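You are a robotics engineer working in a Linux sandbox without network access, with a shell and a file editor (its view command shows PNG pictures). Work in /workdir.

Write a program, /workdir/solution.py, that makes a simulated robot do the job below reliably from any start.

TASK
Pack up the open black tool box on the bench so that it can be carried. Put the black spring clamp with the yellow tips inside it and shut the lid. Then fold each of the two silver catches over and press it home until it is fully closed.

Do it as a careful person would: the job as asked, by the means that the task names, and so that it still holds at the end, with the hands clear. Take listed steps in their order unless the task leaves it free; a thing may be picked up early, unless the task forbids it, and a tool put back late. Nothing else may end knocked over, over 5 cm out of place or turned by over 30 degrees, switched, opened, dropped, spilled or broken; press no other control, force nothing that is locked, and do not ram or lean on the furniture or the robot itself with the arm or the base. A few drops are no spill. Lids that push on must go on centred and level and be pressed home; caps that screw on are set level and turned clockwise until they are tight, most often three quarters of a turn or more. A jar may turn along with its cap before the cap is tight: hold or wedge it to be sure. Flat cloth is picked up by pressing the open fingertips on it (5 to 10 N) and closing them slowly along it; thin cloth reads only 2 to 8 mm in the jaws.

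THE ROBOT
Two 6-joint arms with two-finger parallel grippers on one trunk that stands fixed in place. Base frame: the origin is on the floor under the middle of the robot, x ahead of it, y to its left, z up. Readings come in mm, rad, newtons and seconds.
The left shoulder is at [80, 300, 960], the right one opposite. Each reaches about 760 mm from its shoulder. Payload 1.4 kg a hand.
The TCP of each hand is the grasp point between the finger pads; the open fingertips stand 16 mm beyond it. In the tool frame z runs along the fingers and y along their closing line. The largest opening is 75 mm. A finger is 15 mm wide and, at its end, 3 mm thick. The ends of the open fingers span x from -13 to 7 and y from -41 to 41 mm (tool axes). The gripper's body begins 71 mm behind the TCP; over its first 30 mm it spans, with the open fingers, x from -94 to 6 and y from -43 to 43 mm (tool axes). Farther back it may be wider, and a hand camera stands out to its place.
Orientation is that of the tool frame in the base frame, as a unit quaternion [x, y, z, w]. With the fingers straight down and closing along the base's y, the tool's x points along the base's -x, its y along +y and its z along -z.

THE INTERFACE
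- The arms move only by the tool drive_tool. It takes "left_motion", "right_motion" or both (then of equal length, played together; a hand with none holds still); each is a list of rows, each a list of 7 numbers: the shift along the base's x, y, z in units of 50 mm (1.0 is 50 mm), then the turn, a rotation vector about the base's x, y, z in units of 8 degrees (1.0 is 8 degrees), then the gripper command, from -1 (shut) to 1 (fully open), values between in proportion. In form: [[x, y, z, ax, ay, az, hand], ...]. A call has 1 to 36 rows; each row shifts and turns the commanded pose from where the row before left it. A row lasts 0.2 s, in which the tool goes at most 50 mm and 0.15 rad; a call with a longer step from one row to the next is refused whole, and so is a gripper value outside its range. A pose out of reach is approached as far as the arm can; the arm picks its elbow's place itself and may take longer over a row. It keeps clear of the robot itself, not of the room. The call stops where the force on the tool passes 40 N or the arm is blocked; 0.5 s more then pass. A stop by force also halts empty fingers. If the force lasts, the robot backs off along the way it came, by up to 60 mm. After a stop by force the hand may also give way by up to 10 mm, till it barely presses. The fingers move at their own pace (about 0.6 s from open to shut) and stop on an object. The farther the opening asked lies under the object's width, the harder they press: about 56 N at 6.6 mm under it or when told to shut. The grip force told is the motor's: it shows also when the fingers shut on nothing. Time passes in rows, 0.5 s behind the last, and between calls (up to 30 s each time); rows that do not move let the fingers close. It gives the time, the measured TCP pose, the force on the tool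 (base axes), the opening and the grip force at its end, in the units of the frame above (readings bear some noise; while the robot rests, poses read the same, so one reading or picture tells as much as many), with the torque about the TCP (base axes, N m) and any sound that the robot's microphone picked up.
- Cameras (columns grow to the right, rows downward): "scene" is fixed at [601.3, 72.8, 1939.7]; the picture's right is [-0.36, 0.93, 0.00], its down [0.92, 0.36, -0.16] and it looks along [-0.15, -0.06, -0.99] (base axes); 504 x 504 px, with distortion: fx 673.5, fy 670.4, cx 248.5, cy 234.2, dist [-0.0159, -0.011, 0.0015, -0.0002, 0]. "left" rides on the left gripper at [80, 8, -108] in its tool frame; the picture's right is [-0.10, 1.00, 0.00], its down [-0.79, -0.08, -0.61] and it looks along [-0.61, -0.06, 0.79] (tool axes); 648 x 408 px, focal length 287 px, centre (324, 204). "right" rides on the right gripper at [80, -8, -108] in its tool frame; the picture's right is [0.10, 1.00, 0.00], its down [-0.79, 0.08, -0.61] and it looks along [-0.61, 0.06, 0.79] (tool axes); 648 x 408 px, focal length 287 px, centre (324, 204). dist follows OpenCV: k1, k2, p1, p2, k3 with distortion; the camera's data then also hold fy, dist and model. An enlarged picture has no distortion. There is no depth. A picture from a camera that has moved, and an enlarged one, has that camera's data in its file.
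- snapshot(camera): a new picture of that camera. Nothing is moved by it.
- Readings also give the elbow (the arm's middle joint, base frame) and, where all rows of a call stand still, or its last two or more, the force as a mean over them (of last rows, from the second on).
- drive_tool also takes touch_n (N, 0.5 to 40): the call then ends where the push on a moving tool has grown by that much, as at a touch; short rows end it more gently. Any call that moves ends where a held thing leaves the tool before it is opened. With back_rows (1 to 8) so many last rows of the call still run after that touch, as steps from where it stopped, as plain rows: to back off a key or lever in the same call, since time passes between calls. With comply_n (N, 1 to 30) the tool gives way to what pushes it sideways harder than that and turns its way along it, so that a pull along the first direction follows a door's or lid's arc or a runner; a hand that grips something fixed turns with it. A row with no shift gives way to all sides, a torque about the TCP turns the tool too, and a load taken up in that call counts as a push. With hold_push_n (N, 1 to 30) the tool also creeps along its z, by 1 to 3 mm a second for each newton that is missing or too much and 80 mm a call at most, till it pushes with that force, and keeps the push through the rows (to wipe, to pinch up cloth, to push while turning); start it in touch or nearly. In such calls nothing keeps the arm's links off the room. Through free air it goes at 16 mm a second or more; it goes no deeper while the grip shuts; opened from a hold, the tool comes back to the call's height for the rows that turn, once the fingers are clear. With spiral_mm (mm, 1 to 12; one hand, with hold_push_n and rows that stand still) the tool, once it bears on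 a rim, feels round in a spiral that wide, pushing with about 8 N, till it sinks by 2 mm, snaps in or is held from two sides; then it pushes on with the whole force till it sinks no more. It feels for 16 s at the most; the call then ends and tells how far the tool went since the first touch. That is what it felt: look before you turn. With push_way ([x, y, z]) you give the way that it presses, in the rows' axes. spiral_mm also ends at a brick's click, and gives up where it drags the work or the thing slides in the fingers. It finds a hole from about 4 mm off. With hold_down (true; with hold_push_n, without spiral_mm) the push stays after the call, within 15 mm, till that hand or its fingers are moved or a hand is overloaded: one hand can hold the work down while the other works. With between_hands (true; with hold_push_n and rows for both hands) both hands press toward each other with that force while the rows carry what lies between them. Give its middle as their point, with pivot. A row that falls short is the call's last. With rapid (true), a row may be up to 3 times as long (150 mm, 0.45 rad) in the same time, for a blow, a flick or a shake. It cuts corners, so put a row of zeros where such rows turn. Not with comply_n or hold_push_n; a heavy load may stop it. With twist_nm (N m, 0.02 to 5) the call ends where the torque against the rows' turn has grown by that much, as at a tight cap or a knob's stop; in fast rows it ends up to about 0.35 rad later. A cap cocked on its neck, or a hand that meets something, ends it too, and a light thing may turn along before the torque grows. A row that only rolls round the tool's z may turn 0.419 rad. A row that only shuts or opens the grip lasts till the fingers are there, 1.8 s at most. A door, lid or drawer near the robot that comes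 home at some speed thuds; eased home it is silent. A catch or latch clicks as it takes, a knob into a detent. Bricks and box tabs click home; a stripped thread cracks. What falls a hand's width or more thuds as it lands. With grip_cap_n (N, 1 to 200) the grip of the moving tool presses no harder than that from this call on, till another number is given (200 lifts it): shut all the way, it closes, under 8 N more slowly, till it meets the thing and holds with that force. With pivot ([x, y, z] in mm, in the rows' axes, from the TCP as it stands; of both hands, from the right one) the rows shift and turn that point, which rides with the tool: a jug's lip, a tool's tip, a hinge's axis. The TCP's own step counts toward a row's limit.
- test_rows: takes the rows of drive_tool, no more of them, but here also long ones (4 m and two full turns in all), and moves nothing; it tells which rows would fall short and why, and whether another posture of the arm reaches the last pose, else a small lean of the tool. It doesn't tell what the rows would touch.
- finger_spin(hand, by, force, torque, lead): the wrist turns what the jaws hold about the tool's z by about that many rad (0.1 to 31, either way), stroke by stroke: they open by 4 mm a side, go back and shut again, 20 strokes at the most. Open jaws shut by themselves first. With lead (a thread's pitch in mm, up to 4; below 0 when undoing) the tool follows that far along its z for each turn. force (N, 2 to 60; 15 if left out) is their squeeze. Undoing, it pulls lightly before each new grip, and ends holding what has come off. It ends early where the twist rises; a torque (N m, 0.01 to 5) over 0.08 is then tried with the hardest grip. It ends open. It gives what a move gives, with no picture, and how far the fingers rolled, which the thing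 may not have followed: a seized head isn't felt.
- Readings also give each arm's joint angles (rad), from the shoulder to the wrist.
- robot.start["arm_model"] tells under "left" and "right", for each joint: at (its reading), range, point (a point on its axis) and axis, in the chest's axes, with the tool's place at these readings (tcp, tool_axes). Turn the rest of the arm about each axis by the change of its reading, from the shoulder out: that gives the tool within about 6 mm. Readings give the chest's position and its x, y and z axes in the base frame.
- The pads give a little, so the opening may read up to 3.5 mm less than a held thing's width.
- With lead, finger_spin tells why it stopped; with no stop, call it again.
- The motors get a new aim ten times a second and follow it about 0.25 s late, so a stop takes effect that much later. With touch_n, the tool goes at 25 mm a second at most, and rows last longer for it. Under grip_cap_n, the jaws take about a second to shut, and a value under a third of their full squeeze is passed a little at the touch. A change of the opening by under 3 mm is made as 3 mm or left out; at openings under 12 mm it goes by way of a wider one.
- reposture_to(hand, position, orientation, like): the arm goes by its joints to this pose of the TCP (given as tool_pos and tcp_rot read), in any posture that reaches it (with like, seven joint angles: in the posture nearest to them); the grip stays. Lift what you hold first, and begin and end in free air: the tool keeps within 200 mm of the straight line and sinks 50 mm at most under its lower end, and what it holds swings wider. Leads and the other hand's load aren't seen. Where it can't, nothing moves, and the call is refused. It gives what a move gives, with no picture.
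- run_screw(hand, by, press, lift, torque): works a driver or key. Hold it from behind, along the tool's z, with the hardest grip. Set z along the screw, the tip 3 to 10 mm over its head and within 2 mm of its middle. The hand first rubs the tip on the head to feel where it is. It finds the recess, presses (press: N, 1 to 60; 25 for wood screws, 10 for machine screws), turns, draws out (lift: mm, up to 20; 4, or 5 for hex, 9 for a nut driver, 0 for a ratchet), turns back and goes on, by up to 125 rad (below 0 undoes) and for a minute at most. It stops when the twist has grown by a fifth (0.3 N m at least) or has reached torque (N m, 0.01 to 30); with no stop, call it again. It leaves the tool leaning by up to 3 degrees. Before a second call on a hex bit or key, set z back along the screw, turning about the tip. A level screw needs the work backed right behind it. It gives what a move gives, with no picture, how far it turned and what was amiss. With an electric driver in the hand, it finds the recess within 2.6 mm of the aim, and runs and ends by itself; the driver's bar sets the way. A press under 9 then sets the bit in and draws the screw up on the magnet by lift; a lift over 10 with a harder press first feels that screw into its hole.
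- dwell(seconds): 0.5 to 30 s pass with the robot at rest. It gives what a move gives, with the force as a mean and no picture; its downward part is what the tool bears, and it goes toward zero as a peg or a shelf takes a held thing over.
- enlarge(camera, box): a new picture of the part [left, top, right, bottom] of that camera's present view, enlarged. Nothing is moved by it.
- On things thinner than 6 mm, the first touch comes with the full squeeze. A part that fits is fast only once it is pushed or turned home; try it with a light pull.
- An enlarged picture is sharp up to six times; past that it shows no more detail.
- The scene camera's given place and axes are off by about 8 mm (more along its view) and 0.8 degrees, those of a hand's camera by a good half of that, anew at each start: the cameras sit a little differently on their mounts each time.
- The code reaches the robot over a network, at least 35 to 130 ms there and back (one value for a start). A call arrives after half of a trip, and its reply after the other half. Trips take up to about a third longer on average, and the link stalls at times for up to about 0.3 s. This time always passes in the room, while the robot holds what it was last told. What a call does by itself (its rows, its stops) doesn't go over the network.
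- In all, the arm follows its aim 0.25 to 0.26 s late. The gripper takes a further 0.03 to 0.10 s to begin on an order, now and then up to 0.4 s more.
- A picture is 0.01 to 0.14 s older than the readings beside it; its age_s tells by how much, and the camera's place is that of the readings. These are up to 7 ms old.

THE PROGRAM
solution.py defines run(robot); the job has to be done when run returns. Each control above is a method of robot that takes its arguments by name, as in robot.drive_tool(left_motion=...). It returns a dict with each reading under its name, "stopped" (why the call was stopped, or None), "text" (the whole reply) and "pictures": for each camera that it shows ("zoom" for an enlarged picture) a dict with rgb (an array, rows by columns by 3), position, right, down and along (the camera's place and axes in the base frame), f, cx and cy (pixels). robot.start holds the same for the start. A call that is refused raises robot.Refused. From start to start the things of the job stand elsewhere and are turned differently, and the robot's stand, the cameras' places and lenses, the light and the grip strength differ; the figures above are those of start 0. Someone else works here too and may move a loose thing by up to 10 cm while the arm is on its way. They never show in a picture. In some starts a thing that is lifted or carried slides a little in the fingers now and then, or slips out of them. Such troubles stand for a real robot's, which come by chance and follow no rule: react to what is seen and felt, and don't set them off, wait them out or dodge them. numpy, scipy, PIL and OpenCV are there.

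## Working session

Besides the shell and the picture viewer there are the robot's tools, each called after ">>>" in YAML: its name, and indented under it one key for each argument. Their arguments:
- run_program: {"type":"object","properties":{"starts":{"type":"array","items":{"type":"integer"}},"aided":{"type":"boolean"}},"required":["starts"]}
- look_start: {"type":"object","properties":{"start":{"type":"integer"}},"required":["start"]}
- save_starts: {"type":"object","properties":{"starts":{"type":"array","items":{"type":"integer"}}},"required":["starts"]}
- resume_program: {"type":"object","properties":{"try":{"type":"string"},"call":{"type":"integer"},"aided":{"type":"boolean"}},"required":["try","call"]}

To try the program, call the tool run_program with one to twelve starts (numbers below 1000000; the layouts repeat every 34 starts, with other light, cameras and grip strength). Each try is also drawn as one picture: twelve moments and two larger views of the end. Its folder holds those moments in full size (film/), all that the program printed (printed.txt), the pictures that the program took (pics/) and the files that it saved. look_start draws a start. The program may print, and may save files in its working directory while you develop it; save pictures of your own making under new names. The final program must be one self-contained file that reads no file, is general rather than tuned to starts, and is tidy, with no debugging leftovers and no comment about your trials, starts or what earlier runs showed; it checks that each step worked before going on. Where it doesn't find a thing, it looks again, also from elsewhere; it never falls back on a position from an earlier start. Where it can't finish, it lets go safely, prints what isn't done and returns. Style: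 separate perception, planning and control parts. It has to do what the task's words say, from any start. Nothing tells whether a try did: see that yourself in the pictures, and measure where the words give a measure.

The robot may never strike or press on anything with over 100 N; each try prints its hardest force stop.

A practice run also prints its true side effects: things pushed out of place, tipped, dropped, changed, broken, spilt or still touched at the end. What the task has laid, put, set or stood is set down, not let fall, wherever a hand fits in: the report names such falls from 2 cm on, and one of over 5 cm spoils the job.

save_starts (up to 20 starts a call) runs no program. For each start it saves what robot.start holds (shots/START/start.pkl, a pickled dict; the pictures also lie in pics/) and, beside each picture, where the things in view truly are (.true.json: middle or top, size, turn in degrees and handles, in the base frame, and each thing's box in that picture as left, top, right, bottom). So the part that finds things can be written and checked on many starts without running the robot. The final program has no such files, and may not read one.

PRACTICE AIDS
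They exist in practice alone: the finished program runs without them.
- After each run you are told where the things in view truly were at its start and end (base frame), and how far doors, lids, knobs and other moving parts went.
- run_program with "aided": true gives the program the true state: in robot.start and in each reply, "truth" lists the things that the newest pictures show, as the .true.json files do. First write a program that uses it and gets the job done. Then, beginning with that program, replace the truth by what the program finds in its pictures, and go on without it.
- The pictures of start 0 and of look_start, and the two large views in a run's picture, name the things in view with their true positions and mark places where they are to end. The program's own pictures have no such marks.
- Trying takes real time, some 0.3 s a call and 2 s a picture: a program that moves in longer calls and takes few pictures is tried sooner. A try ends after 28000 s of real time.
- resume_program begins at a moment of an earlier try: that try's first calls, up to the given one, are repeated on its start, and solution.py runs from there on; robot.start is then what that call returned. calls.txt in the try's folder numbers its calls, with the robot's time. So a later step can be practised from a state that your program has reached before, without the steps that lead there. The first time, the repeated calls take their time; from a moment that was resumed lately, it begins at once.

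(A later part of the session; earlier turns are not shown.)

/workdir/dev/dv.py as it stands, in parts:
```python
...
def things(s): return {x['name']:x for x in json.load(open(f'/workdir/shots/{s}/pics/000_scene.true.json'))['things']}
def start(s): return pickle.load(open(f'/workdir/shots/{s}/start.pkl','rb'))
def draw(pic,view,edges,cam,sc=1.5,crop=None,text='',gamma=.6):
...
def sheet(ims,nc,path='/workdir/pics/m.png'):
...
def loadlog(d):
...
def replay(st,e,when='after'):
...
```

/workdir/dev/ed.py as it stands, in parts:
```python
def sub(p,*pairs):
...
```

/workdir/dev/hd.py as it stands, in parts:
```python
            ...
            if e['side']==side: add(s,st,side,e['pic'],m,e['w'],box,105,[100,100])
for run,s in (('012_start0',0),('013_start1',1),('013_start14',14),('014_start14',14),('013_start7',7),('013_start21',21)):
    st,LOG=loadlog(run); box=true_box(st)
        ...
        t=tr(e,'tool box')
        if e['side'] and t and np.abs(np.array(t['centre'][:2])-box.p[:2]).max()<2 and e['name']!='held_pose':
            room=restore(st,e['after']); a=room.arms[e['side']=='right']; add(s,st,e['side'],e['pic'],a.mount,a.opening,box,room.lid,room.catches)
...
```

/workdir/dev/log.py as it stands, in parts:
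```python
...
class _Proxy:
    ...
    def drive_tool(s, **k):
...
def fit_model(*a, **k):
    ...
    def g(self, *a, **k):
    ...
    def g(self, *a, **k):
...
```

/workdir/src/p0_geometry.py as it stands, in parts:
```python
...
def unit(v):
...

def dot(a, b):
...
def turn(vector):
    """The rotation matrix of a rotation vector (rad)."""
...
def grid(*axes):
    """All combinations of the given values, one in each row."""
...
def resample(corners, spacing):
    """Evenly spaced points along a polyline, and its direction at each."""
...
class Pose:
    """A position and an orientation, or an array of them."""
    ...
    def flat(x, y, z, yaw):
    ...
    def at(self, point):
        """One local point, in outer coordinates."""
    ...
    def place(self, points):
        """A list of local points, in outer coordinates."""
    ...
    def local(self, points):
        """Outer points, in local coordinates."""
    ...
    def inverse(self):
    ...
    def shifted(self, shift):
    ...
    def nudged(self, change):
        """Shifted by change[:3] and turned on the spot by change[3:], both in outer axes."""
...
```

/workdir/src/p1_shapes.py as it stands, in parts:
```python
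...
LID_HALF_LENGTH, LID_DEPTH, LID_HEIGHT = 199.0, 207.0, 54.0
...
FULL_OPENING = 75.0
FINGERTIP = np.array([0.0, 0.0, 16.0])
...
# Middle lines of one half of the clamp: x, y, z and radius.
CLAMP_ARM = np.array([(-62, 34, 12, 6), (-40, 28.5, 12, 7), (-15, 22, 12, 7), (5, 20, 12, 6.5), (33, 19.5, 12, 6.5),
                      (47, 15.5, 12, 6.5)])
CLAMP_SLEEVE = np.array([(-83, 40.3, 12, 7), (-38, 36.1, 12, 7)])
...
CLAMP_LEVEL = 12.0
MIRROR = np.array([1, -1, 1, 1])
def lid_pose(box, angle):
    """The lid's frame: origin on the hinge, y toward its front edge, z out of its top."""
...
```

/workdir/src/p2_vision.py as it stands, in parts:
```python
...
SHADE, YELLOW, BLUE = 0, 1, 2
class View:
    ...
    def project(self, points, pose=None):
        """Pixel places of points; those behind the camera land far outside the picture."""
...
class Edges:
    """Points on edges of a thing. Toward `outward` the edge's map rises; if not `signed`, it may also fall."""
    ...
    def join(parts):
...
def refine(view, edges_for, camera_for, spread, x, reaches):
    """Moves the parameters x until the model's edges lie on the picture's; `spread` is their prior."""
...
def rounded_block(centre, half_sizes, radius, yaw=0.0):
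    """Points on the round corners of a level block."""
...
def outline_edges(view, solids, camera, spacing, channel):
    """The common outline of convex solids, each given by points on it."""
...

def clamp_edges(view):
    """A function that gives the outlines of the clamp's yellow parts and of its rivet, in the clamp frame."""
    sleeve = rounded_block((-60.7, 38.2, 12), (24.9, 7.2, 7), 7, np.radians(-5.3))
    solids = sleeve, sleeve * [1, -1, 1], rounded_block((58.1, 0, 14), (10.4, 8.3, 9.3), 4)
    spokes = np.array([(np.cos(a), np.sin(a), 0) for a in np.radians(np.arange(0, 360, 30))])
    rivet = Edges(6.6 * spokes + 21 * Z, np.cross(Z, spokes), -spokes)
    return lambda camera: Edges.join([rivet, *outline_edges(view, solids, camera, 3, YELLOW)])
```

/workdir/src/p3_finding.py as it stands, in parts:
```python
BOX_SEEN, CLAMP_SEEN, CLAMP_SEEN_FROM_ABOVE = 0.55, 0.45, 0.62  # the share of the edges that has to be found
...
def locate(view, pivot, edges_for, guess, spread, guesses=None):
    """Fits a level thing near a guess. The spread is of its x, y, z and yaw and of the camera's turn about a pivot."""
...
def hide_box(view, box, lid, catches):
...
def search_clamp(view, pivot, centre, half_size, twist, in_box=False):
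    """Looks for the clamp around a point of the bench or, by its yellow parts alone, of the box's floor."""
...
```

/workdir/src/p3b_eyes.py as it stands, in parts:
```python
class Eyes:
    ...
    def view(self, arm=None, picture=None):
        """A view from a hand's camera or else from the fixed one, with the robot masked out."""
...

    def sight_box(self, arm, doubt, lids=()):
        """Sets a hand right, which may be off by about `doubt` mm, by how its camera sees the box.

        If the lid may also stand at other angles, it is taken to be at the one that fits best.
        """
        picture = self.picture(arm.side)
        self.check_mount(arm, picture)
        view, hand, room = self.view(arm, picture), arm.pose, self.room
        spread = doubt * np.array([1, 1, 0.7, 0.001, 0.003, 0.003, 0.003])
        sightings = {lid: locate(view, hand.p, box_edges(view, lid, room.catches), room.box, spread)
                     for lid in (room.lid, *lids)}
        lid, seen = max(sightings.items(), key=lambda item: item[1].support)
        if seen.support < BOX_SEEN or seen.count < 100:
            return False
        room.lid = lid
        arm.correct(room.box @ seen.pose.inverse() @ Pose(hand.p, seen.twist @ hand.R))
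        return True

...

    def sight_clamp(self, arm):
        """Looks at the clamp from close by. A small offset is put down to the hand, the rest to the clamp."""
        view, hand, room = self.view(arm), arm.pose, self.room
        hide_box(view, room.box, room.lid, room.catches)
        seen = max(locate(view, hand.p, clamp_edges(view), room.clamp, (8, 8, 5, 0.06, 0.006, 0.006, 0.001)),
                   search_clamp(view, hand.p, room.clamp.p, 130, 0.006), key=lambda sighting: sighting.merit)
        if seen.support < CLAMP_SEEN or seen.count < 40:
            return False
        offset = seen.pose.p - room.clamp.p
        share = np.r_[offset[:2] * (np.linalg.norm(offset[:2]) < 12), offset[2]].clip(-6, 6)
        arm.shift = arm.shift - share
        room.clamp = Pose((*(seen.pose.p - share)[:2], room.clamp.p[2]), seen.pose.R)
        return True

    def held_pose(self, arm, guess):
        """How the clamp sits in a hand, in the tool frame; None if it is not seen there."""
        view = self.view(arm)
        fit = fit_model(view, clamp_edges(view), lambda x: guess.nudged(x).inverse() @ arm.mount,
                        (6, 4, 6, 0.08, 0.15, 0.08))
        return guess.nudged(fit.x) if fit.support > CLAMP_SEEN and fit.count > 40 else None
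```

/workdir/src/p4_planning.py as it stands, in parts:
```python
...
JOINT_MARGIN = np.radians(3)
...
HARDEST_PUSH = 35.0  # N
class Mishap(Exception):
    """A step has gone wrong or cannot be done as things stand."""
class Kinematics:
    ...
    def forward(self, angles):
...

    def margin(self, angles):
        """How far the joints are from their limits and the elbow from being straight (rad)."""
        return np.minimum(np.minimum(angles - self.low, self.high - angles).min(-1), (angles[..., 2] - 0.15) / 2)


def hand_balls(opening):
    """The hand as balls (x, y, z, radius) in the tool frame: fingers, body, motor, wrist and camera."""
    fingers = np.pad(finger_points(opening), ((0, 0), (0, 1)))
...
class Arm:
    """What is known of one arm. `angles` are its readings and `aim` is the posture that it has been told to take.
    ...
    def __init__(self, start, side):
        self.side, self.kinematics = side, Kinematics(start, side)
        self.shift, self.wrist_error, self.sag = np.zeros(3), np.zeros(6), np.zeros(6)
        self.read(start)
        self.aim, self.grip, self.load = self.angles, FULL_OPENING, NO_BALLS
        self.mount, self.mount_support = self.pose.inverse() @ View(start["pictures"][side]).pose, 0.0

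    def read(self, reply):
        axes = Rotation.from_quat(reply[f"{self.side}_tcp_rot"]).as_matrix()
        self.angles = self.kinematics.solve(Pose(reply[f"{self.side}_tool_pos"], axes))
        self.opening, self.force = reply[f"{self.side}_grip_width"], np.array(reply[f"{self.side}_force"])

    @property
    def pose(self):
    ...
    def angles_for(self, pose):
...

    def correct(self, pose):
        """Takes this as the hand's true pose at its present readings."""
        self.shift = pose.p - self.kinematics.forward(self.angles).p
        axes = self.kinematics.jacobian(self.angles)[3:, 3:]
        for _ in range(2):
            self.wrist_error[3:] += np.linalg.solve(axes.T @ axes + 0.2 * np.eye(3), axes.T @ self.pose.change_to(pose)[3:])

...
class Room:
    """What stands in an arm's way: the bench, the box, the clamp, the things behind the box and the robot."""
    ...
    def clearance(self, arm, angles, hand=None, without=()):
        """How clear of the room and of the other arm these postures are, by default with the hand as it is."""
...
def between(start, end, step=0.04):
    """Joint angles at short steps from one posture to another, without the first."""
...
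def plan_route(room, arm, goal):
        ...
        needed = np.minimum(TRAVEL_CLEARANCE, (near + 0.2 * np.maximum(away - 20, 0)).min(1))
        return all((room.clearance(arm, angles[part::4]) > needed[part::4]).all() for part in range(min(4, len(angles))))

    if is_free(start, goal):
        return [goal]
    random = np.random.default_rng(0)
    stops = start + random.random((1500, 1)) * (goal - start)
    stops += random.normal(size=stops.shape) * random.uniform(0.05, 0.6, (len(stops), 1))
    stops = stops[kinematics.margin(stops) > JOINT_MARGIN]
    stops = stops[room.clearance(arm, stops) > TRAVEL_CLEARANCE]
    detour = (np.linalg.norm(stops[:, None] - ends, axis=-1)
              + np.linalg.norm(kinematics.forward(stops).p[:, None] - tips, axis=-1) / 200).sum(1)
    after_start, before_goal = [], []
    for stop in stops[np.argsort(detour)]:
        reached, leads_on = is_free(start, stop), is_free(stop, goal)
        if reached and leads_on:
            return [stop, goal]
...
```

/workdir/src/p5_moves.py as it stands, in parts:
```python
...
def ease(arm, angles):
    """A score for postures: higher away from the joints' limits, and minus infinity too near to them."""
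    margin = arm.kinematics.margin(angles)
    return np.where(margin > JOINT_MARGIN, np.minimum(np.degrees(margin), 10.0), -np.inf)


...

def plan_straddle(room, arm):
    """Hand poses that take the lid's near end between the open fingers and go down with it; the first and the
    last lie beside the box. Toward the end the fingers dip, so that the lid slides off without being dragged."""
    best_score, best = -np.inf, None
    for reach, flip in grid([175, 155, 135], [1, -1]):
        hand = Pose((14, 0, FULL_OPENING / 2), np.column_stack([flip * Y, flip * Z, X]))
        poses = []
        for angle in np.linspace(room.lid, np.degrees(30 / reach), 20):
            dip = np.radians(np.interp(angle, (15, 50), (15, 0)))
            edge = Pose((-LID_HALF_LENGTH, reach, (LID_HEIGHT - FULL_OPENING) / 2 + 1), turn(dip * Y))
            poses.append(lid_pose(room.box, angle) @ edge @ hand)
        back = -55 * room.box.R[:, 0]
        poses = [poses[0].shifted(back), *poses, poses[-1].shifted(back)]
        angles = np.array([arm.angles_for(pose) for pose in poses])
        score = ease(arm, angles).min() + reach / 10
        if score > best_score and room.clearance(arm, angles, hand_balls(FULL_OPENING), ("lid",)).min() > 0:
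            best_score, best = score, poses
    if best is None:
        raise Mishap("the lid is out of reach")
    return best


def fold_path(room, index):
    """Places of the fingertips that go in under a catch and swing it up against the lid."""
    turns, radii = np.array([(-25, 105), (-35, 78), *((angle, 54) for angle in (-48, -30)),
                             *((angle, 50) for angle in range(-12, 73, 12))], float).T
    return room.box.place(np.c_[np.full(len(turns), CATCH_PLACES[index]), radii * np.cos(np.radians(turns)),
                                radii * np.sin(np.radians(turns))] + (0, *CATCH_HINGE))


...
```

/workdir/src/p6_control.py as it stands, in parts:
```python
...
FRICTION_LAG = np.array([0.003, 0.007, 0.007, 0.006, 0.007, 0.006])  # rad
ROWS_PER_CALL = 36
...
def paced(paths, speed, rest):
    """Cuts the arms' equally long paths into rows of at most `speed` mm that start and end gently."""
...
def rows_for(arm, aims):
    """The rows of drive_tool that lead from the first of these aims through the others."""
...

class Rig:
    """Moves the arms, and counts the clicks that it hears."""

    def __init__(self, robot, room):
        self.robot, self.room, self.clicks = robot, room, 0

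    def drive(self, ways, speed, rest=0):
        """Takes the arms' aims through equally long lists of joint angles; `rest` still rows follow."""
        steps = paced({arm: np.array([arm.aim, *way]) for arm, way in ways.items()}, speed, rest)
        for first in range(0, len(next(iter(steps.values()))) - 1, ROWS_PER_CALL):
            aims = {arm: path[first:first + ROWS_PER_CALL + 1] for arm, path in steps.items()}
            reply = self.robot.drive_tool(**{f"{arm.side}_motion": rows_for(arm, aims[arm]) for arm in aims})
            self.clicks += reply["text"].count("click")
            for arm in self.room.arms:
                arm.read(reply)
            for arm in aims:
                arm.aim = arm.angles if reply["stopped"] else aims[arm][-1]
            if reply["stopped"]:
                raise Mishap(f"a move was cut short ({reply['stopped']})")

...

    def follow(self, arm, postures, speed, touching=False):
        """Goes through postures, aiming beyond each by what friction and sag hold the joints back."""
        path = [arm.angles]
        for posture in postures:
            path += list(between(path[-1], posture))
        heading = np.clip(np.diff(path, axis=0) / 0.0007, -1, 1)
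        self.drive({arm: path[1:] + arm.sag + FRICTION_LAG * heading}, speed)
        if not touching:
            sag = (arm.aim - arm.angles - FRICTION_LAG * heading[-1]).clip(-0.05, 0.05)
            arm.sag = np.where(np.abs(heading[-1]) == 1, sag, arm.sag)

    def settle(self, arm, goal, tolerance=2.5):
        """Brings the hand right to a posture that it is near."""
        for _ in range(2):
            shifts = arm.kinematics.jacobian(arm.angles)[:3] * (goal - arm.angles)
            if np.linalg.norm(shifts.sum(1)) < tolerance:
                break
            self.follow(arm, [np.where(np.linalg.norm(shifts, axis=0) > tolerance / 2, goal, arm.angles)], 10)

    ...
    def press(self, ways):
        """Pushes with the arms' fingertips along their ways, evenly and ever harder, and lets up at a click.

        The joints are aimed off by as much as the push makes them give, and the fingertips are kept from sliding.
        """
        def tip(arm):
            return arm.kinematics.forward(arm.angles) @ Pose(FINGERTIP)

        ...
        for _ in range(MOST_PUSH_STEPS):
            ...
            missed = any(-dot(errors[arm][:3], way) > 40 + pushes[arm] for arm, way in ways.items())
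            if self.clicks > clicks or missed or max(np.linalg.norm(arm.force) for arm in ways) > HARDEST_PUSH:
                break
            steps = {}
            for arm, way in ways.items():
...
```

View /workdir/pics/m.png

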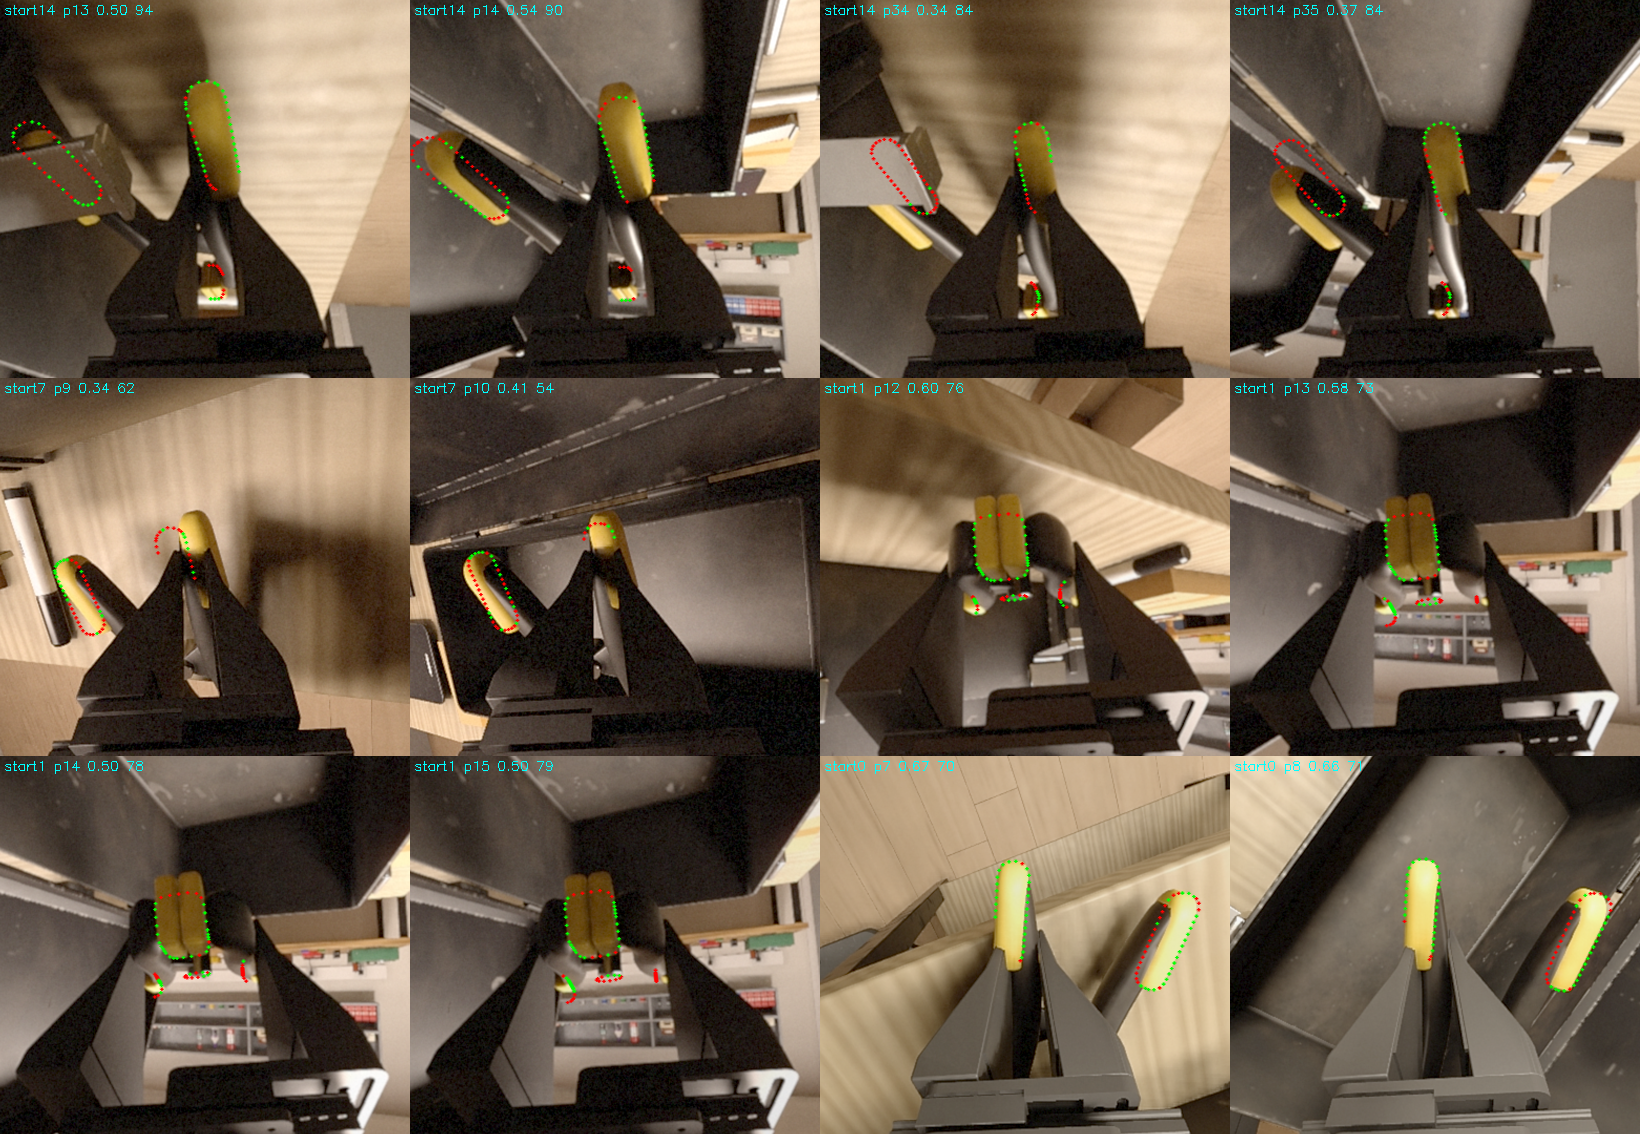

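```bash
cd /workdir/dev; cat > a.py <<'E'
from dv import *
ims=[]
for run,n,c in (('012_start0',7,(240,70,520,290)),('013_start7',9,(150,100,430,320)),('013_start1',13,(190,90,470,310)),('012_start0',6,None),('013_start1',6,None),('013_start21',6,None)):
    st,LOG=loadlog(run); e=[e for e in LOG if e['n']==n][0]
    if c is None:
        room,eyes,arm=replay(st,e); v=eyes.view(arm); p=v.project(room.clamp.at((-10,0,12))[None])[0].astype(int); c=(max(p[0]-140,0),max(p[1]-110,0),max(p[0]-140,0)+280,max(p[1]-110,0)+220)
    im=(255*(e['pic']['rgb'][c[1]:c[3],c[0]:c[2]]/255.)**.6).astype(np.uint8); ims.append(cv2.resize(im,None,fx=1.9,fy=1.9,interpolation=cv2.INTER_CUBIC))
sheet(ims,3)
E
python a.py; python -c "
from dv import *
T=things(0); print(T['spring clamp']); print(T['tool box lid'])"
```

```text
{'name': 'spring clamp', 'centre': [617.0, 238.0, 873.0], 'size': [152.0, 43.0, 23.0], 'yaw': -115.0, 'tilt': 2, 'foot_top_z': [858.0, 887.0], 'handles': [[613.0, 280.0, 871.0]], 'box': [323, 347, 380, 441]}
{'name': 'tool box lid', 'centre': [570.0, -159.0, 1079.0], 'handles': [[570.0, -152.0, 1189.0]], 'moves': 'turns', 'axis': [1.0, 0.0, 0.0], 'pivot': [570.0, -91.0, 984.0], 'now': 105.0, 'shut_open': [0.0, 105.0], 'box': [-14, 88, 208, 412]}
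```

View /workdir/pics/m.png

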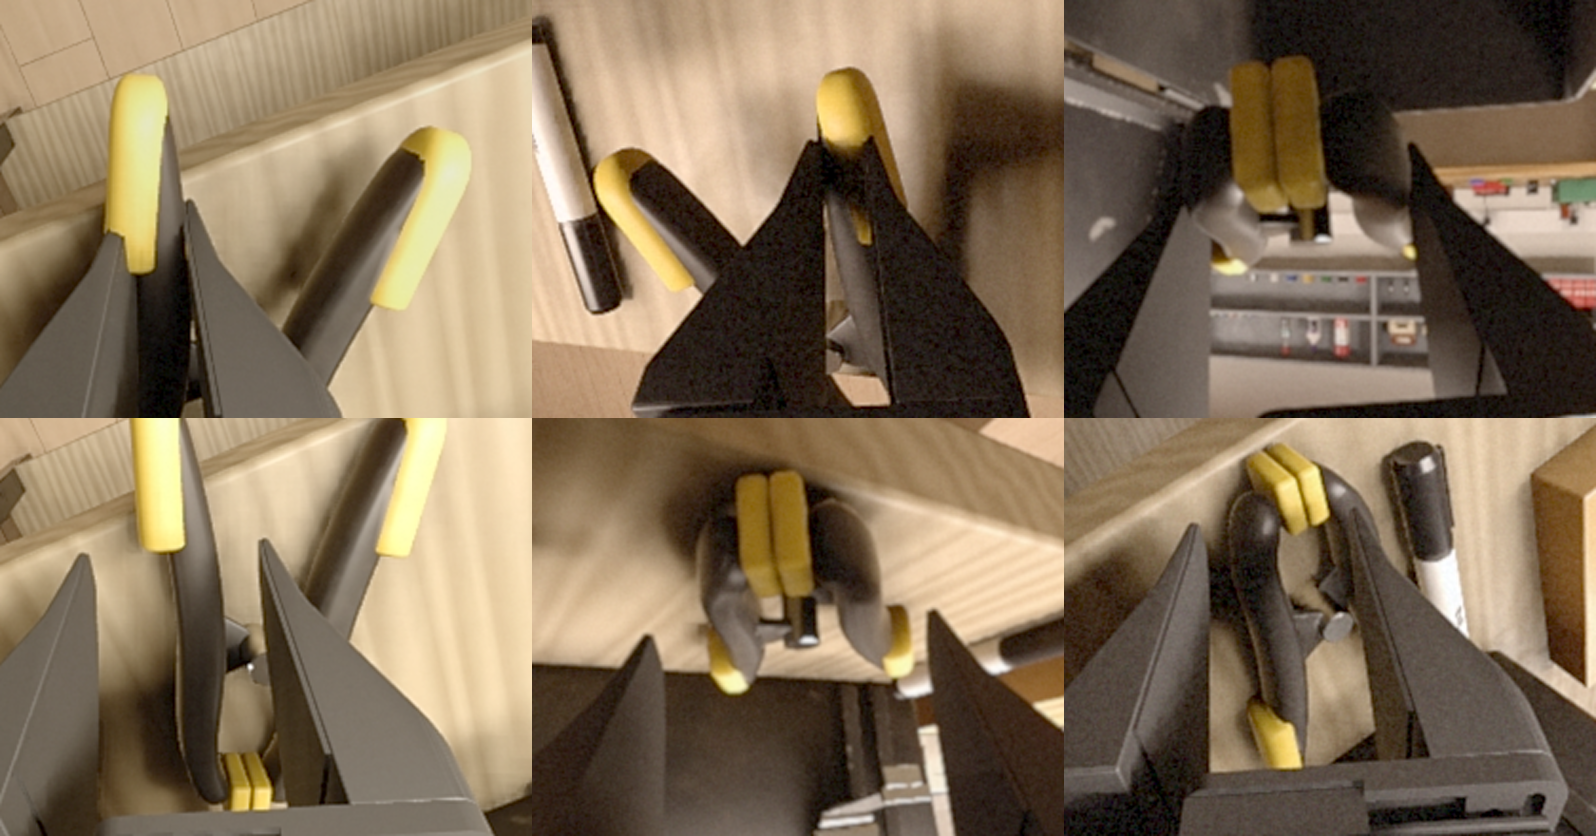

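```bash
cd /workdir/dev; cat > cal3.py <<'E'
from dv import *
import sys
def make(view,P):
    sleeve=rounded_block((P['sx'],P['sy'],12),(P['sl'],P['sw'],P['sh']),min(P['sr'],P['sw'],P['sh']),np.radians(P['sa']))
    solids=sleeve,sleeve*[1,-1,1],rounded_block((P['jx'],0,12),(P['jl'],P['jw'],P['jh']),max(P['jr'],.1))
    spokes=np.array([(np.cos(a),np.sin(a),0) for a in np.radians(np.arange(0,360,30))])
    rivet=Edges(P['rr']*spokes+(P['rx'],0,P['rz']),np.cross(Z,spokes),-spokes)
    arm=CLAMP_ARM.copy(); arm[0]=(P['ax'],P['ay'],12,P['ar']); arm[1,1]=P['by']; arm[1,3]=P['br']; arm[-1]=(P['cx'],P['cy'],12,P['cr'])
    rods=np.vstack([resample(arm,4)[0],resample(arm*MIRROR,4)[0]])
    def edges_for(camera):
        e=Edges.join([rivet,*outline_edges(view,solids,camera,3,YELLOW)])
        ray=unit(e.points-camera.p); rel=rods[:,:3]-camera.p; along=np.minimum(ray@rel.T,np.linalg.norm(e.points-camera.p,axis=1)[:,None])
        miss=np.linalg.norm(along[...,None]*ray[:,None]-rel,axis=-1)-rods[:,3]
        return e[miss.min(1)>0]
    return edges_for
P=dict(sx=-60.7,sy=38.6,sl=24.9,sw=6.5,sh=7.5,sr=6,sa=-5.3,jx=58.1,jl=10.4,jw=7.5,jh=11.5,jr=2.5,rr=4.5,rx=0,rz=22.5,ax=-70,ay=35,ar=6,by=28.5,br=7,cx=50,cy=14,cr=6.5)
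data=[]
for run in ('013_start14','013_start7','013_start1','012_start0','014_start14','013_start21'):
    st,LOG=loadlog(run)
    for e in LOG:
        if e['name'] in('held_pose','sight_clamp'):
            room,eyes,arm=replay(st,e,'before' if e['name']=='held_pose' else 'after'); v=eyes.view(arm)
            if e['name']=='held_pose': g=arm.pose@Pose(*e['args'][0])
            else: g=room.clamp
            hide_box(v,room.box,room.lid,room.catches) if e['name']=='sight_clamp' or room.box.local(arm.pose.p)[1]>120 else 0
            cam=g.inverse()@v.pose; f=fit_model(v,make(v,P),lambda x:Pose().nudged(x).inverse()@cam,(8,8,8,.08,.08,.08),tries=10)
            data.append([f"{run[4:]} p{e['n']}",e['pic'],v,Pose().nudged(f.x).inverse()@cam,f.support,f.count])
print(len(data),np.round([d[4]*100 for d in data]))
good=[d for d in data if d[4]>.5 and d[5]>50]
def refit(d,P,keep=False):
    f=refine(d[2],make(d[2],P),lambda x:Pose().nudged(x).inverse()@d[3],np.array([4,4,4,.04,.04,.04]),np.zeros(6),(4,3,3))
    if keep: d[3]=Pose().nudged(f.x).inverse()@d[3]; d[4],d[5]=f.support,f.count
    return f.support
good=good[::1][:26]
def score(P): return np.mean([refit(d,P) for d in good])
best=score(P); print(len(good),best)
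for step in (1.2,.6):
    for k in ('sy','sw','sh','sr','sa','sl','jh','jw','jl','jr','rr','rz','rx'):
        for s in (1,-1):
            moved=False
            while True:
                Q=dict(P); Q[k]+=s*step; sc=score(Q)
                if sc>best+.0015: P,best,moved=Q,sc,True
                else: break
            if moved: break
    for d in good: refit(d,P,True)
    best=score(P); print(best,{k:round(v,1) for k,v in P.items()},flush=True)
for d in data: refit(d,P,True)
print(np.round([d[4]*100 for d in data]))
sheet([draw(d[1],d[2],make(d[2],P)(d[3]),d[3],1.05,(130,10,520,370),f"{d[0]} {d[4]:.2f} {d[5]}") for d in data[::max(1,len(data)//12)][:12]],4)
E
time python cal3.py
```

```text
46 [65. 64. 71. 64. 63. 84. 65. 68. 65. 67. 63. 65. 61. 70. 73. 69. 60. 70. 67. 74. 77. 74. 71. 39. 54. 75. 77. 75. 82. 89. 73. 75. 76. 79. 81. 78. 75. 63. 66. 56. 66. 62. 84. 70. 72. 72.]
26 0.6901675852198969
0.749913054482364 {'sx': -60.7, 'sy': 38.6, 'sl': 24.9, 'sw': 6.5, 'sh': 9.9, 'sr': 4.8, 'sa': -6.5, 'jx': 58.1, 'jl': 10.4, 'jw': 7.5, 'jh': 11.5, 'jr': 2.5, 'rr': 5.7, 'rx': 0, 'rz': 22.5, 'ax': -70, 'ay': 35, 'ar': 6, 'by': 28.5, 'br': 7, 'cx': 50, 'cy': 14, 'cr': 6.5}
0.7558758381183726 {'sx': -60.7, 'sy': 38.6, 'sl': 24.9, 'sw': 6.5, 'sh': 9.9, 'sr': 4.8, 'sa': -6.5, 'jx': 58.1, 'jl': 10.4, 'jw': 7.5, 'jh': 11.5, 'jr': 2.5, 'rr': 6.3, 'rx': 0.6, 'rz': 22.5, 'ax': -70, 'ay': 35, 'ar': 6, 'by': 28.5, 'br': 7, 'cx': 50, 'cy': 14, 'cr': 6.5}
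[78. 78. 82. 78. 76. 65. 67. 77. 79. 82. 71. 82. 76. 73. 77. 80. 73. 50. 66. 81. 73. 77. 71. 44. 54. 74. 67. 75. 81. 89. 71. 73. 71. 79. 80. 81. 73. 78. 80. 59. 77. 78. 67. 65. 80. 76.]
real	0m18.030s
user	0m17.682s
sys	0m0.410s
```

View /workdir/pics/m.png

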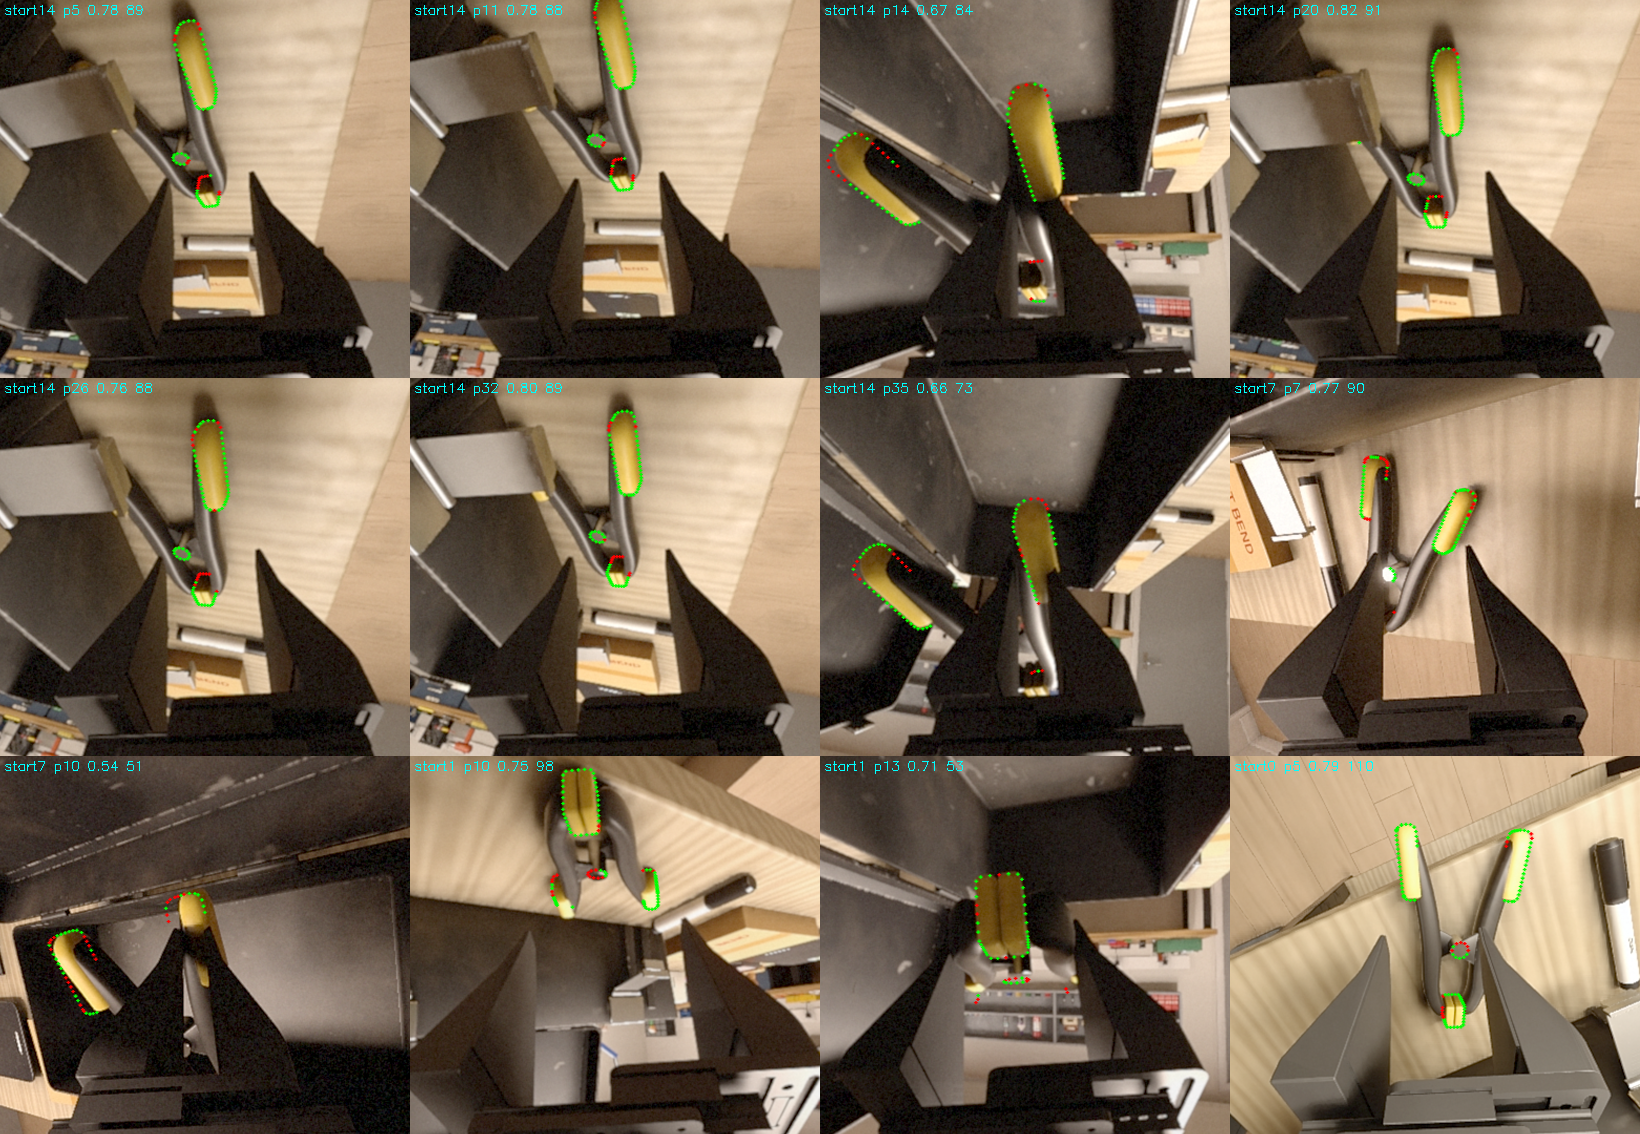

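```bash
cd /workdir/dev; python - <<'E'
s=open('cal3.py').read()
s=s.replace("""    sleeve=rounded_block((P['sx'],P['sy'],12),(P['sl'],P['sw'],P['sh']),min(P['sr'],P['sw'],P['sh']),np.radians(P['sa']))
""","""    ways=unit(grid([-2,-1,0,1,2],[-2,-1,0,1,2],[-2,-1,0,1,2])); ways=np.unique(ways[np.abs(ways).sum(1)>0].round(3),axis=0)
    a=np.radians(P['sa']); F=Pose.flat(-36+P['sx'],P['sy'],12,a)
    sleeve=F.place(np.vstack([rounded_block((-P['sl']/2,0,0),(P['sl']/2,P['sw'],P['sh']),min(P['sr'],P['sw'])), ways*(P['el'],P['ew'],P['eh'])+(-49.5+P['el'],P['ey'],0)]))
""")
s=s.replace("P=dict(sx=-60.7,sy=38.6,sl=24.9,sw=6.5,sh=7.5,sr=6,sa=-5.3,","P=dict(sx=0,sy=36,sl=30,sw=6.3,sh=9.9,sr=4.5,sa=-6.5,el=10,ew=6.5,eh=9,ey=0,").replace("rr=4.5","rr=6")
s=s.replace("('sy','sw','sh','sr','sa','sl','jh','jw','jl','jr','rr','rz','rx')","('sy','sw','sh','sr','sa','sl','el','ew','eh','ey','jh','jw','jl','jr','rr','rz','rx')").replace("for step in (1.2,.6)","for step in (1.5,.8,.5)").replace("good=good[::1][:26]","")
open('cal3.py','w').write(s)
E
time python cal3.py
```

```text
46 [72. 76. 78. 72. 69. 69. 63. 74. 70. 73. 73. 73. 71. 72. 78. 73. 69. 65. 67. 80. 76. 82. 79. 40. 45. 72. 74. 66. 82. 89. 70. 76. 74. 76. 80. 78. 70. 72. 75. 57. 72. 71. 63. 63. 79. 76.]
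38 0.7260925415076142
0.7527031972794749 {'sx': 0, 'sy': 36, 'sl': 36.0, 'sw': 6.3, 'sh': 9.9, 'sr': 4.5, 'sa': -6.5, 'el': 5.5, 'ew': 6.5, 'eh': 9, 'ey': 0, 'jx': 58.1, 'jl': 10.4, 'jw': 7.5, 'jh': 11.5, 'jr': 2.5, 'rr': 6, 'rx': 1.5, 'rz': 22.5, 'ax': -70, 'ay': 35, 'ar': 6, 'by': 28.5, 'br': 7, 'cx': 50, 'cy': 14, 'cr': 6.5}
0.7545952405511384 {'sx': 0, 'sy': 36, 'sl': 36.0, 'sw': 6.3, 'sh': 9.9, 'sr': 4.5, 'sa': -6.5, 'el': 5.5, 'ew': 6.5, 'eh': 9, 'ey': 0, 'jx': 58.1, 'jl': 10.4, 'jw': 7.5, 'jh': 11.5, 'jr': 2.5, 'rr': 6, 'rx': 1.5, 'rz': 22.5, 'ax': -70, 'ay': 35, 'ar': 6, 'by': 28.5, 'br': 7, 'cx': 50, 'cy': 14, 'cr': 6.5}
0.7590927671097882 {'sx': 0, 'sy': 36, 'sl': 36.0, 'sw': 6.3, 'sh': 9.9, 'sr': 4.5, 'sa': -6.5, 'el': 5.5, 'ew': 6.5, 'eh': 9, 'ey': 0, 'jx': 58.1, 'jl': 9.9, 'jw': 7.5, 'jh': 11.5, 'jr': 2.5, 'rr': 6, 'rx': 1.0, 'rz': 22.5, 'ax': -70, 'ay': 35, 'ar': 6, 'by': 28.5, 'br': 7, 'cx': 50, 'cy': 14, 'cr': 6.5}
[77. 79. 80. 77. 76. 76. 63. 77. 76. 81. 74. 81. 79. 74. 78. 81. 75. 63. 77. 82. 75. 81. 76. 39. 58. 73. 73. 64. 82. 88. 76. 74. 72. 79. 84. 81. 69. 76. 79. 62. 77. 76. 76. 63. 77. 75.]
real	0m37.542s
user	0m36.785s
sys	0m0.381s
```

```bash
cd /workdir
cd dev; python - <<'E'
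from ed import sub
sub('p2_vision.py',(('def clamp_edges(view):',None),'''def clamp_edges(view):
    """A function that gives the outlines of the clamp's yellow parts and of its rivet, in the clamp frame."""
    sleeve = rounded_block((-60.7, 38.6, CLAMP_LEVEL), (24.9, 6.4, 9.9), 5.5, np.radians(-6.5))
    solids = sleeve, sleeve * [1, -1, 1], rounded_block((58.1, 0, CLAMP_LEVEL), (10.2, 7.5, 11.5), 2.5)
    spokes = np.array([(np.cos(a), np.sin(a), 0) for a in np.radians(np.arange(0, 360, 30))])
    rivet = Edges(6.2 * spokes + (0.8, 0, 22.5), np.cross(Z, spokes), -spokes)
    arms = np.vstack([resample(line, 4)[0] for line in (CLAMP_ARM, CLAMP_ARM * MIRROR)])

    def edges_for(camera):
        edges = Edges.join([rivet, *outline_edges(view, solids, camera, 3, YELLOW)])
        rays, centres = edges.points - camera.p, arms[:, :3] - camera.p
        nearest = np.minimum(rays @ centres.T / dot(rays, rays)[:, None], 1)[..., None] * rays[:, None]
        return edges[(np.linalg.norm(nearest - centres, axis=-1) > arms[:, 3]).all(1)]

    return edges_for
'''))
sub('p1_shapes.py',('''CLAMP_ARM = np.array([(-62, 34, 12, 6), (-40, 28.5, 12, 7), (-15, 22, 12, 7), (5, 20, 12, 6.5), (33, 19.5, 12, 6.5),
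                      (47, 15.5, 12, 6.5)])''','''CLAMP_ARM = np.array([(-70, 35, 12, 6), (-40, 28.5, 12, 7), (-15, 22, 12, 7), (5, 20, 12, 6.5), (33, 19.5, 12, 6.5),
                      (50, 14, 12, 6.5)])'''))
sub('p3b_eyes.py',
('''    def sight_box(self, arm, doubt, lids=()):''','''    def sight_box(self, arm, doubt, lids=(), picture=None):'''),
('''        picture = self.picture(arm.side)
        self.check_mount''','''        picture = picture or self.picture(arm.side)
        self.check_mount'''),
(('    def sight_clamp(self, arm):','    def held_pose'),'''    def sight_clamp(self, arm):
        """Looks at the clamp from close by. The box, if it shows, and the clamp's lying flat set the hand right."""
        picture, room = self.picture(arm.side), self.room
        self.sight_box(arm, 10, picture=picture)
        view, hand = self.view(arm, picture), arm.pose
        hide_box(view, room.box, room.lid, room.catches)
        seen = max(locate(view, hand.p, clamp_edges(view), room.clamp, (8, 8, 6, 0.06, 0.012, 0.012, 0.001)),
                   search_clamp(view, hand.p, room.clamp.p, 130, 0.012), key=lambda sighting: sighting.merit)
        if seen.support < CLAMP_SEEN or seen.count < 35:
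            return False
        rise = (room.clamp.p[2] - seen.pose.p[2]) * Z
        arm.correct(Pose(hand.p + rise, seen.twist @ hand.R))
        room.clamp = seen.pose.shifted(rise)
        return True

'''))
sub('p4_planning.py',
('(angles[..., 2] - 0.15) / 2)','(angles[..., 2] - 0.23) / 2)'),
('''        self.shift, self.wrist_error, self.sag = np.zeros(3), np.zeros(6), np.zeros(6)''','''        self.shift, self.wrist_error = np.zeros(3), np.zeros(6)'''),
('''np.array(reply[f"{self.side}_force"])
''','''np.array(reply[f"{self.side}_force"])
        self.is_held_back = np.linalg.norm(self.force) > 22 or np.linalg.norm(reply[f"{self.side}_wrist_torque"]) > 0.6
'''),
('''    def correct(self, pose):''','''    def margin(self, angles):
        """How far the joints are from their limits, as read and truly: a nearly straight elbow bends the wrist more."""
        true = angles + self.wrist_error
        true[..., 3] += 0.036 / np.maximum(angles[..., 2], 0.1)
        return np.minimum(self.kinematics.margin(angles), self.kinematics.margin(true))

    def correct(self, pose):'''),
('stops = stops[kinematics.margin(stops) > JOINT_MARGIN]','stops = stops[arm.margin(stops) > JOINT_MARGIN]'))
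sub('p5_moves.py',('arm.kinematics.margin(','arm.margin('))
sub('p7_task.py',('arm.kinematics.margin(','arm.margin('))
sub('p6_control.py',
('''        steps = paced({arm: np.array([arm.aim, *way]) for arm, way in ways.items()}, speed, rest)
        for first in range(0, len(next(iter(steps.values()))) - 1, ROWS_PER_CALL):
            aims = {arm: path[first:first + ROWS_PER_CALL + 1] for arm, path in steps.items()}
            reply = self.robot.drive_tool(**{f"{arm.side}_motion": rows_for(arm, aims[arm]) for arm in aims})
            self.clicks += reply["text"].count("click")
            for arm in self.room.arms:
                arm.read(reply)
            for arm in aims:
                arm.aim = arm.angles if reply["stopped"] else aims[arm][-1]
''','''        paths = {arm: np.vstack([np.linspace(arm.aim, way[0], 10), *way[1:]]) for arm, way in ways.items()}
        steps = paced(paths, speed, rest)
        for first in range(0, len(next(iter(steps.values()))) - 1, ROWS_PER_CALL):
            aims = {arm: path[first:first + ROWS_PER_CALL + 1] for arm, path in steps.items()}
            try:
                reply = self.robot.drive_tool(**{f"{arm.side}_motion": rows_for(arm, aims[arm]) for arm in aims})
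            except self.robot.Refused as refusal:
                raise Mishap(f"a move was refused ({refusal})") from refusal
            self.clicks += reply["text"].count("click")
            for arm in self.room.arms:
                arm.read(reply)
                arm.aim = arm.angles if reply["stopped"] else aims.get(arm, [arm.aim])[-1]
'''),
(('    def follow(self','    def settle('),'''    def follow(self, arm, postures, speed, touching=False):
        """Goes through postures, aiming beyond each by what friction holds the joints back.

        What else a free arm ends off its aim is sag, which the next moves make up for.
        """
        path = [arm.angles]
        for posture in postures:
            path += list(between(path[-1], posture))
        heading = np.clip(np.diff(path, axis=0) / 0.0007, -1, 1)
        self.drive({arm: path[1:] + FRICTION_LAG * heading}, speed)
        if not touching and not arm.is_held_back:
            lag = np.where(np.abs(heading[-1]) == 1, heading[-1], (arm.aim - arm.angles) / FRICTION_LAG)
            arm.aim = arm.angles + FRICTION_LAG * lag.clip(-1, 1)

'''),
('''            if self.clicks > clicks or missed or max(np.linalg.norm(arm.force) for arm in ways) > HARDEST_PUSH:
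''','''            if self.clicks > clicks or missed or any(is_strained(arm) for arm in ways):
'''),
('''class Rig:''','''def is_strained(arm):
    """Whether an arm pushes nearly so hard, or is so far off its aim, that the robot would stop it."""
    aimed, reached = arm.kinematics.forward(np.array([arm.aim, arm.angles])).p
    return np.linalg.norm(arm.force) > HARDEST_PUSH or np.linalg.norm(aimed - reached) > 112


class Rig:'''))
sub('p5_moves.py',(('def plan_straddle','def fold_path'),'''def plan_straddle(room, arm):
    """Hand poses that take the lid's near end between the open fingers and go down with it; the first and the
    last lie beside the box. Toward the end the fingers dip, so that the lid slides off without being dragged."""
    best_score, best = -np.inf, None
    for reach, flip in grid([175, 155, 135], [1, -1]):
        poses, lowest = [], np.degrees(46 / reach)
        for angle in np.linspace(room.lid, lowest, 20):
            dip, depth = (np.interp(angle, (lowest, 55), ends) for ends in ((np.radians(42), 0), (25, 30)))
            edge = Pose((-LID_HALF_LENGTH, reach, (LID_HEIGHT - FULL_OPENING) / 2 + 1), turn(dip * Y))
            hand = Pose((depth - FINGERTIP[2], 0, FULL_OPENING / 2), np.column_stack([flip * Y, flip * Z, X]))
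            poses.append(lid_pose(room.box, angle) @ edge @ hand)
        back = -60 * room.box.R[:, 0]
        poses = [poses[0].shifted(back), *poses, poses[-1].shifted(back)]
        angles = np.array([arm.angles_for(pose) for pose in poses])
        score = ease(arm, angles).min() + reach / 10
        if score > best_score and room.clearance(arm, angles, hand_balls(FULL_OPENING), ("lid",)).min() > 0:
            best_score, best = score, poses
    if best is None:
        raise Mishap("the lid is out of reach")
    return best


'''))
E
cat t.py; cat > t2.py <<'E'
from dv import *
st=start(0)
for bx in (505,520,570,620,635):
  for by in (25,-35,-95):
   out=[]
   for we in (-4,5):
    L,R=Arm(st,'left'),Arm(st,'right'); room=Room((L,R),Pose((bx,by,860))); R.wrist_error[3]=L.wrist_error[3]=np.radians(we); L.angles=np.radians([13,17,54,81,43,-102.])
    try:
        P=plan_straddle(room,R); A=np.array([R.angles_for(p) for p in P]); out.append(f"reach {lid_pose(room.box,105).local(P[1].p)[1]:.0f} m {np.degrees(R.margin(A).min()):.0f} q0 {np.degrees(A[0]).round()} q1 {np.degrees(A[-1]).round()}")
    except Mishap as m: out.append(str(m))
   print(bx,by,out[0],'|',out[1][:14])
E
python t2.py
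```

```text
from dv import *
import sys
def tclamp(t): return Pose.flat(*t['handles'][0][:2],860,np.radians(t['yaw']))@Pose((43,0,0))
def pen(box): return place_balls(box,np.array([(160,y,9,9) for y in range(125,250,8)],float))
for s in map(int,sys.argv[1:]):
    st=start(s); T=things(s); arms=[Arm(st,'left'),Arm(st,'right')]; L=arms[0]
    room=Room(arms,Pose((*T['tool box']['centre'][:2],860.))); room.clamp=tclamp(T['spring clamp']); room.litter=pen(room.box)
    for a in arms: a.angles=plan_lift(a)[-1]
    t=time.time(); L.angles=plan_look(room,L,room.box.at((0,100,80)),450,(.3,-1,-.6))
    try: g=plan_grasp(room,L)
    except Mishap as e: print(s,e); continue
    l=plan_laying(room,L,g.held,g.width); cl=g.snug@g.held; lay=room.box.inverse()@l.pose@g.held
    print(s,'site',g.held.inverse().p[:2].round(),'lean',round(np.degrees(np.arcsin(g.snug.R[2,1]))),'tilt',round(np.degrees(np.arccos(-g.snug.R[2,2]))),'skew',round((np.degrees(cl.yaw-room.clamp.yaw)+180)%360-180),'gap',round(room.clearance(L,g.way_in(L),hand_balls(g.opening),('bench','clamp')).min()),'lay',round(l.cost,1),round(np.degrees(np.arccos(min(1,lay.R[2,2])))),round(time.time()-t,1))
505 25 reach 175 m 12 q0 [ 76. -48. 124.  18.  76. -15.] q1 [77. 27. 56. 74. 43. 18.] | reach 175 m 12
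505 -35 reach 175 m 18 q0 [ 66. -62. 125.  31.  66. -15.] q1 [74. 12. 75. 67. 42. 20.] | reach 175 m 18
505 -95 reach 175 m 17 q0 [ 24. -71. 122.  43.  24. -15.] q1 [71. -1. 90. 63. 40. 24.] | reach 175 m 10
520 25 reach 175 m 17 q0 [ 70. -47. 124.  17.  70. -15.] q1 [75. 27. 55. 72. 42. 20.] | reach 175 m 17
520 -35 reach 175 m 21 q0 [ 57. -60. 125.  29.  57. -15.] q1 [72. 13. 75. 65. 41. 23.] | reach 175 m 21
520 -95 reach 175 m 20 q0 [ 17. -68. 123.  39.  17. -15.] q1 [69. -0. 90. 61. 39. 27.] | reach 175 m 13
570 25 reach 175 m 15 q0 [ 54. -41. 121.  13.  54. -15.] q1 [68. 30. 52. 68. 39. 27.] | reach 175 m 23
570 -35 reach 175 m 26 q0 [ 37. -51. 123.  22.  37. -15.] q1 [65. 16. 72. 60. 37. 31.] | reach 175 m 30
570 -95 reach 175 m 31 q0 [  9. -57. 123.  28.   9. -15.] q1 [60.  3. 87. 55. 34. 35.] | reach 175 m 25
620 25 reach 155 m 15 q0 [ 43. -32. 122.   4.  43. -15.] q1 [61. 28. 55. 61. 34. 34.] | reach 175 m 18
620 -35 reach 175 m 21 q0 [ 27. -41. 121.  14.  27. -15.] q1 [58. 20. 66. 58. 33. 37.] | reach 175 m 28
620 -95 reach 175 m 29 q0 [  6. -45. 122.  17.   6. -15.] q1 [53.  8. 81. 52. 29. 42.] | reach 175 m 30
635 25 reach 155 m 13 q0 [ 41. -29. 121.   2.  41. -15.] q1 [59. 29. 53. 61. 32. 36.] | reach 175 m 17
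635 -35 reach 175 m 19 q0 [ 25. -37. 120.  12.  25. -15.] q1 [56. 22. 64. 58. 32. 39.] | reach 175 m 27
635 -95 reach 175 m 28 q0 [  5. -41. 121.  15.   5. -15.] q1 [51. 10. 79. 52. 28. 43.] | reach 175 m 31
```

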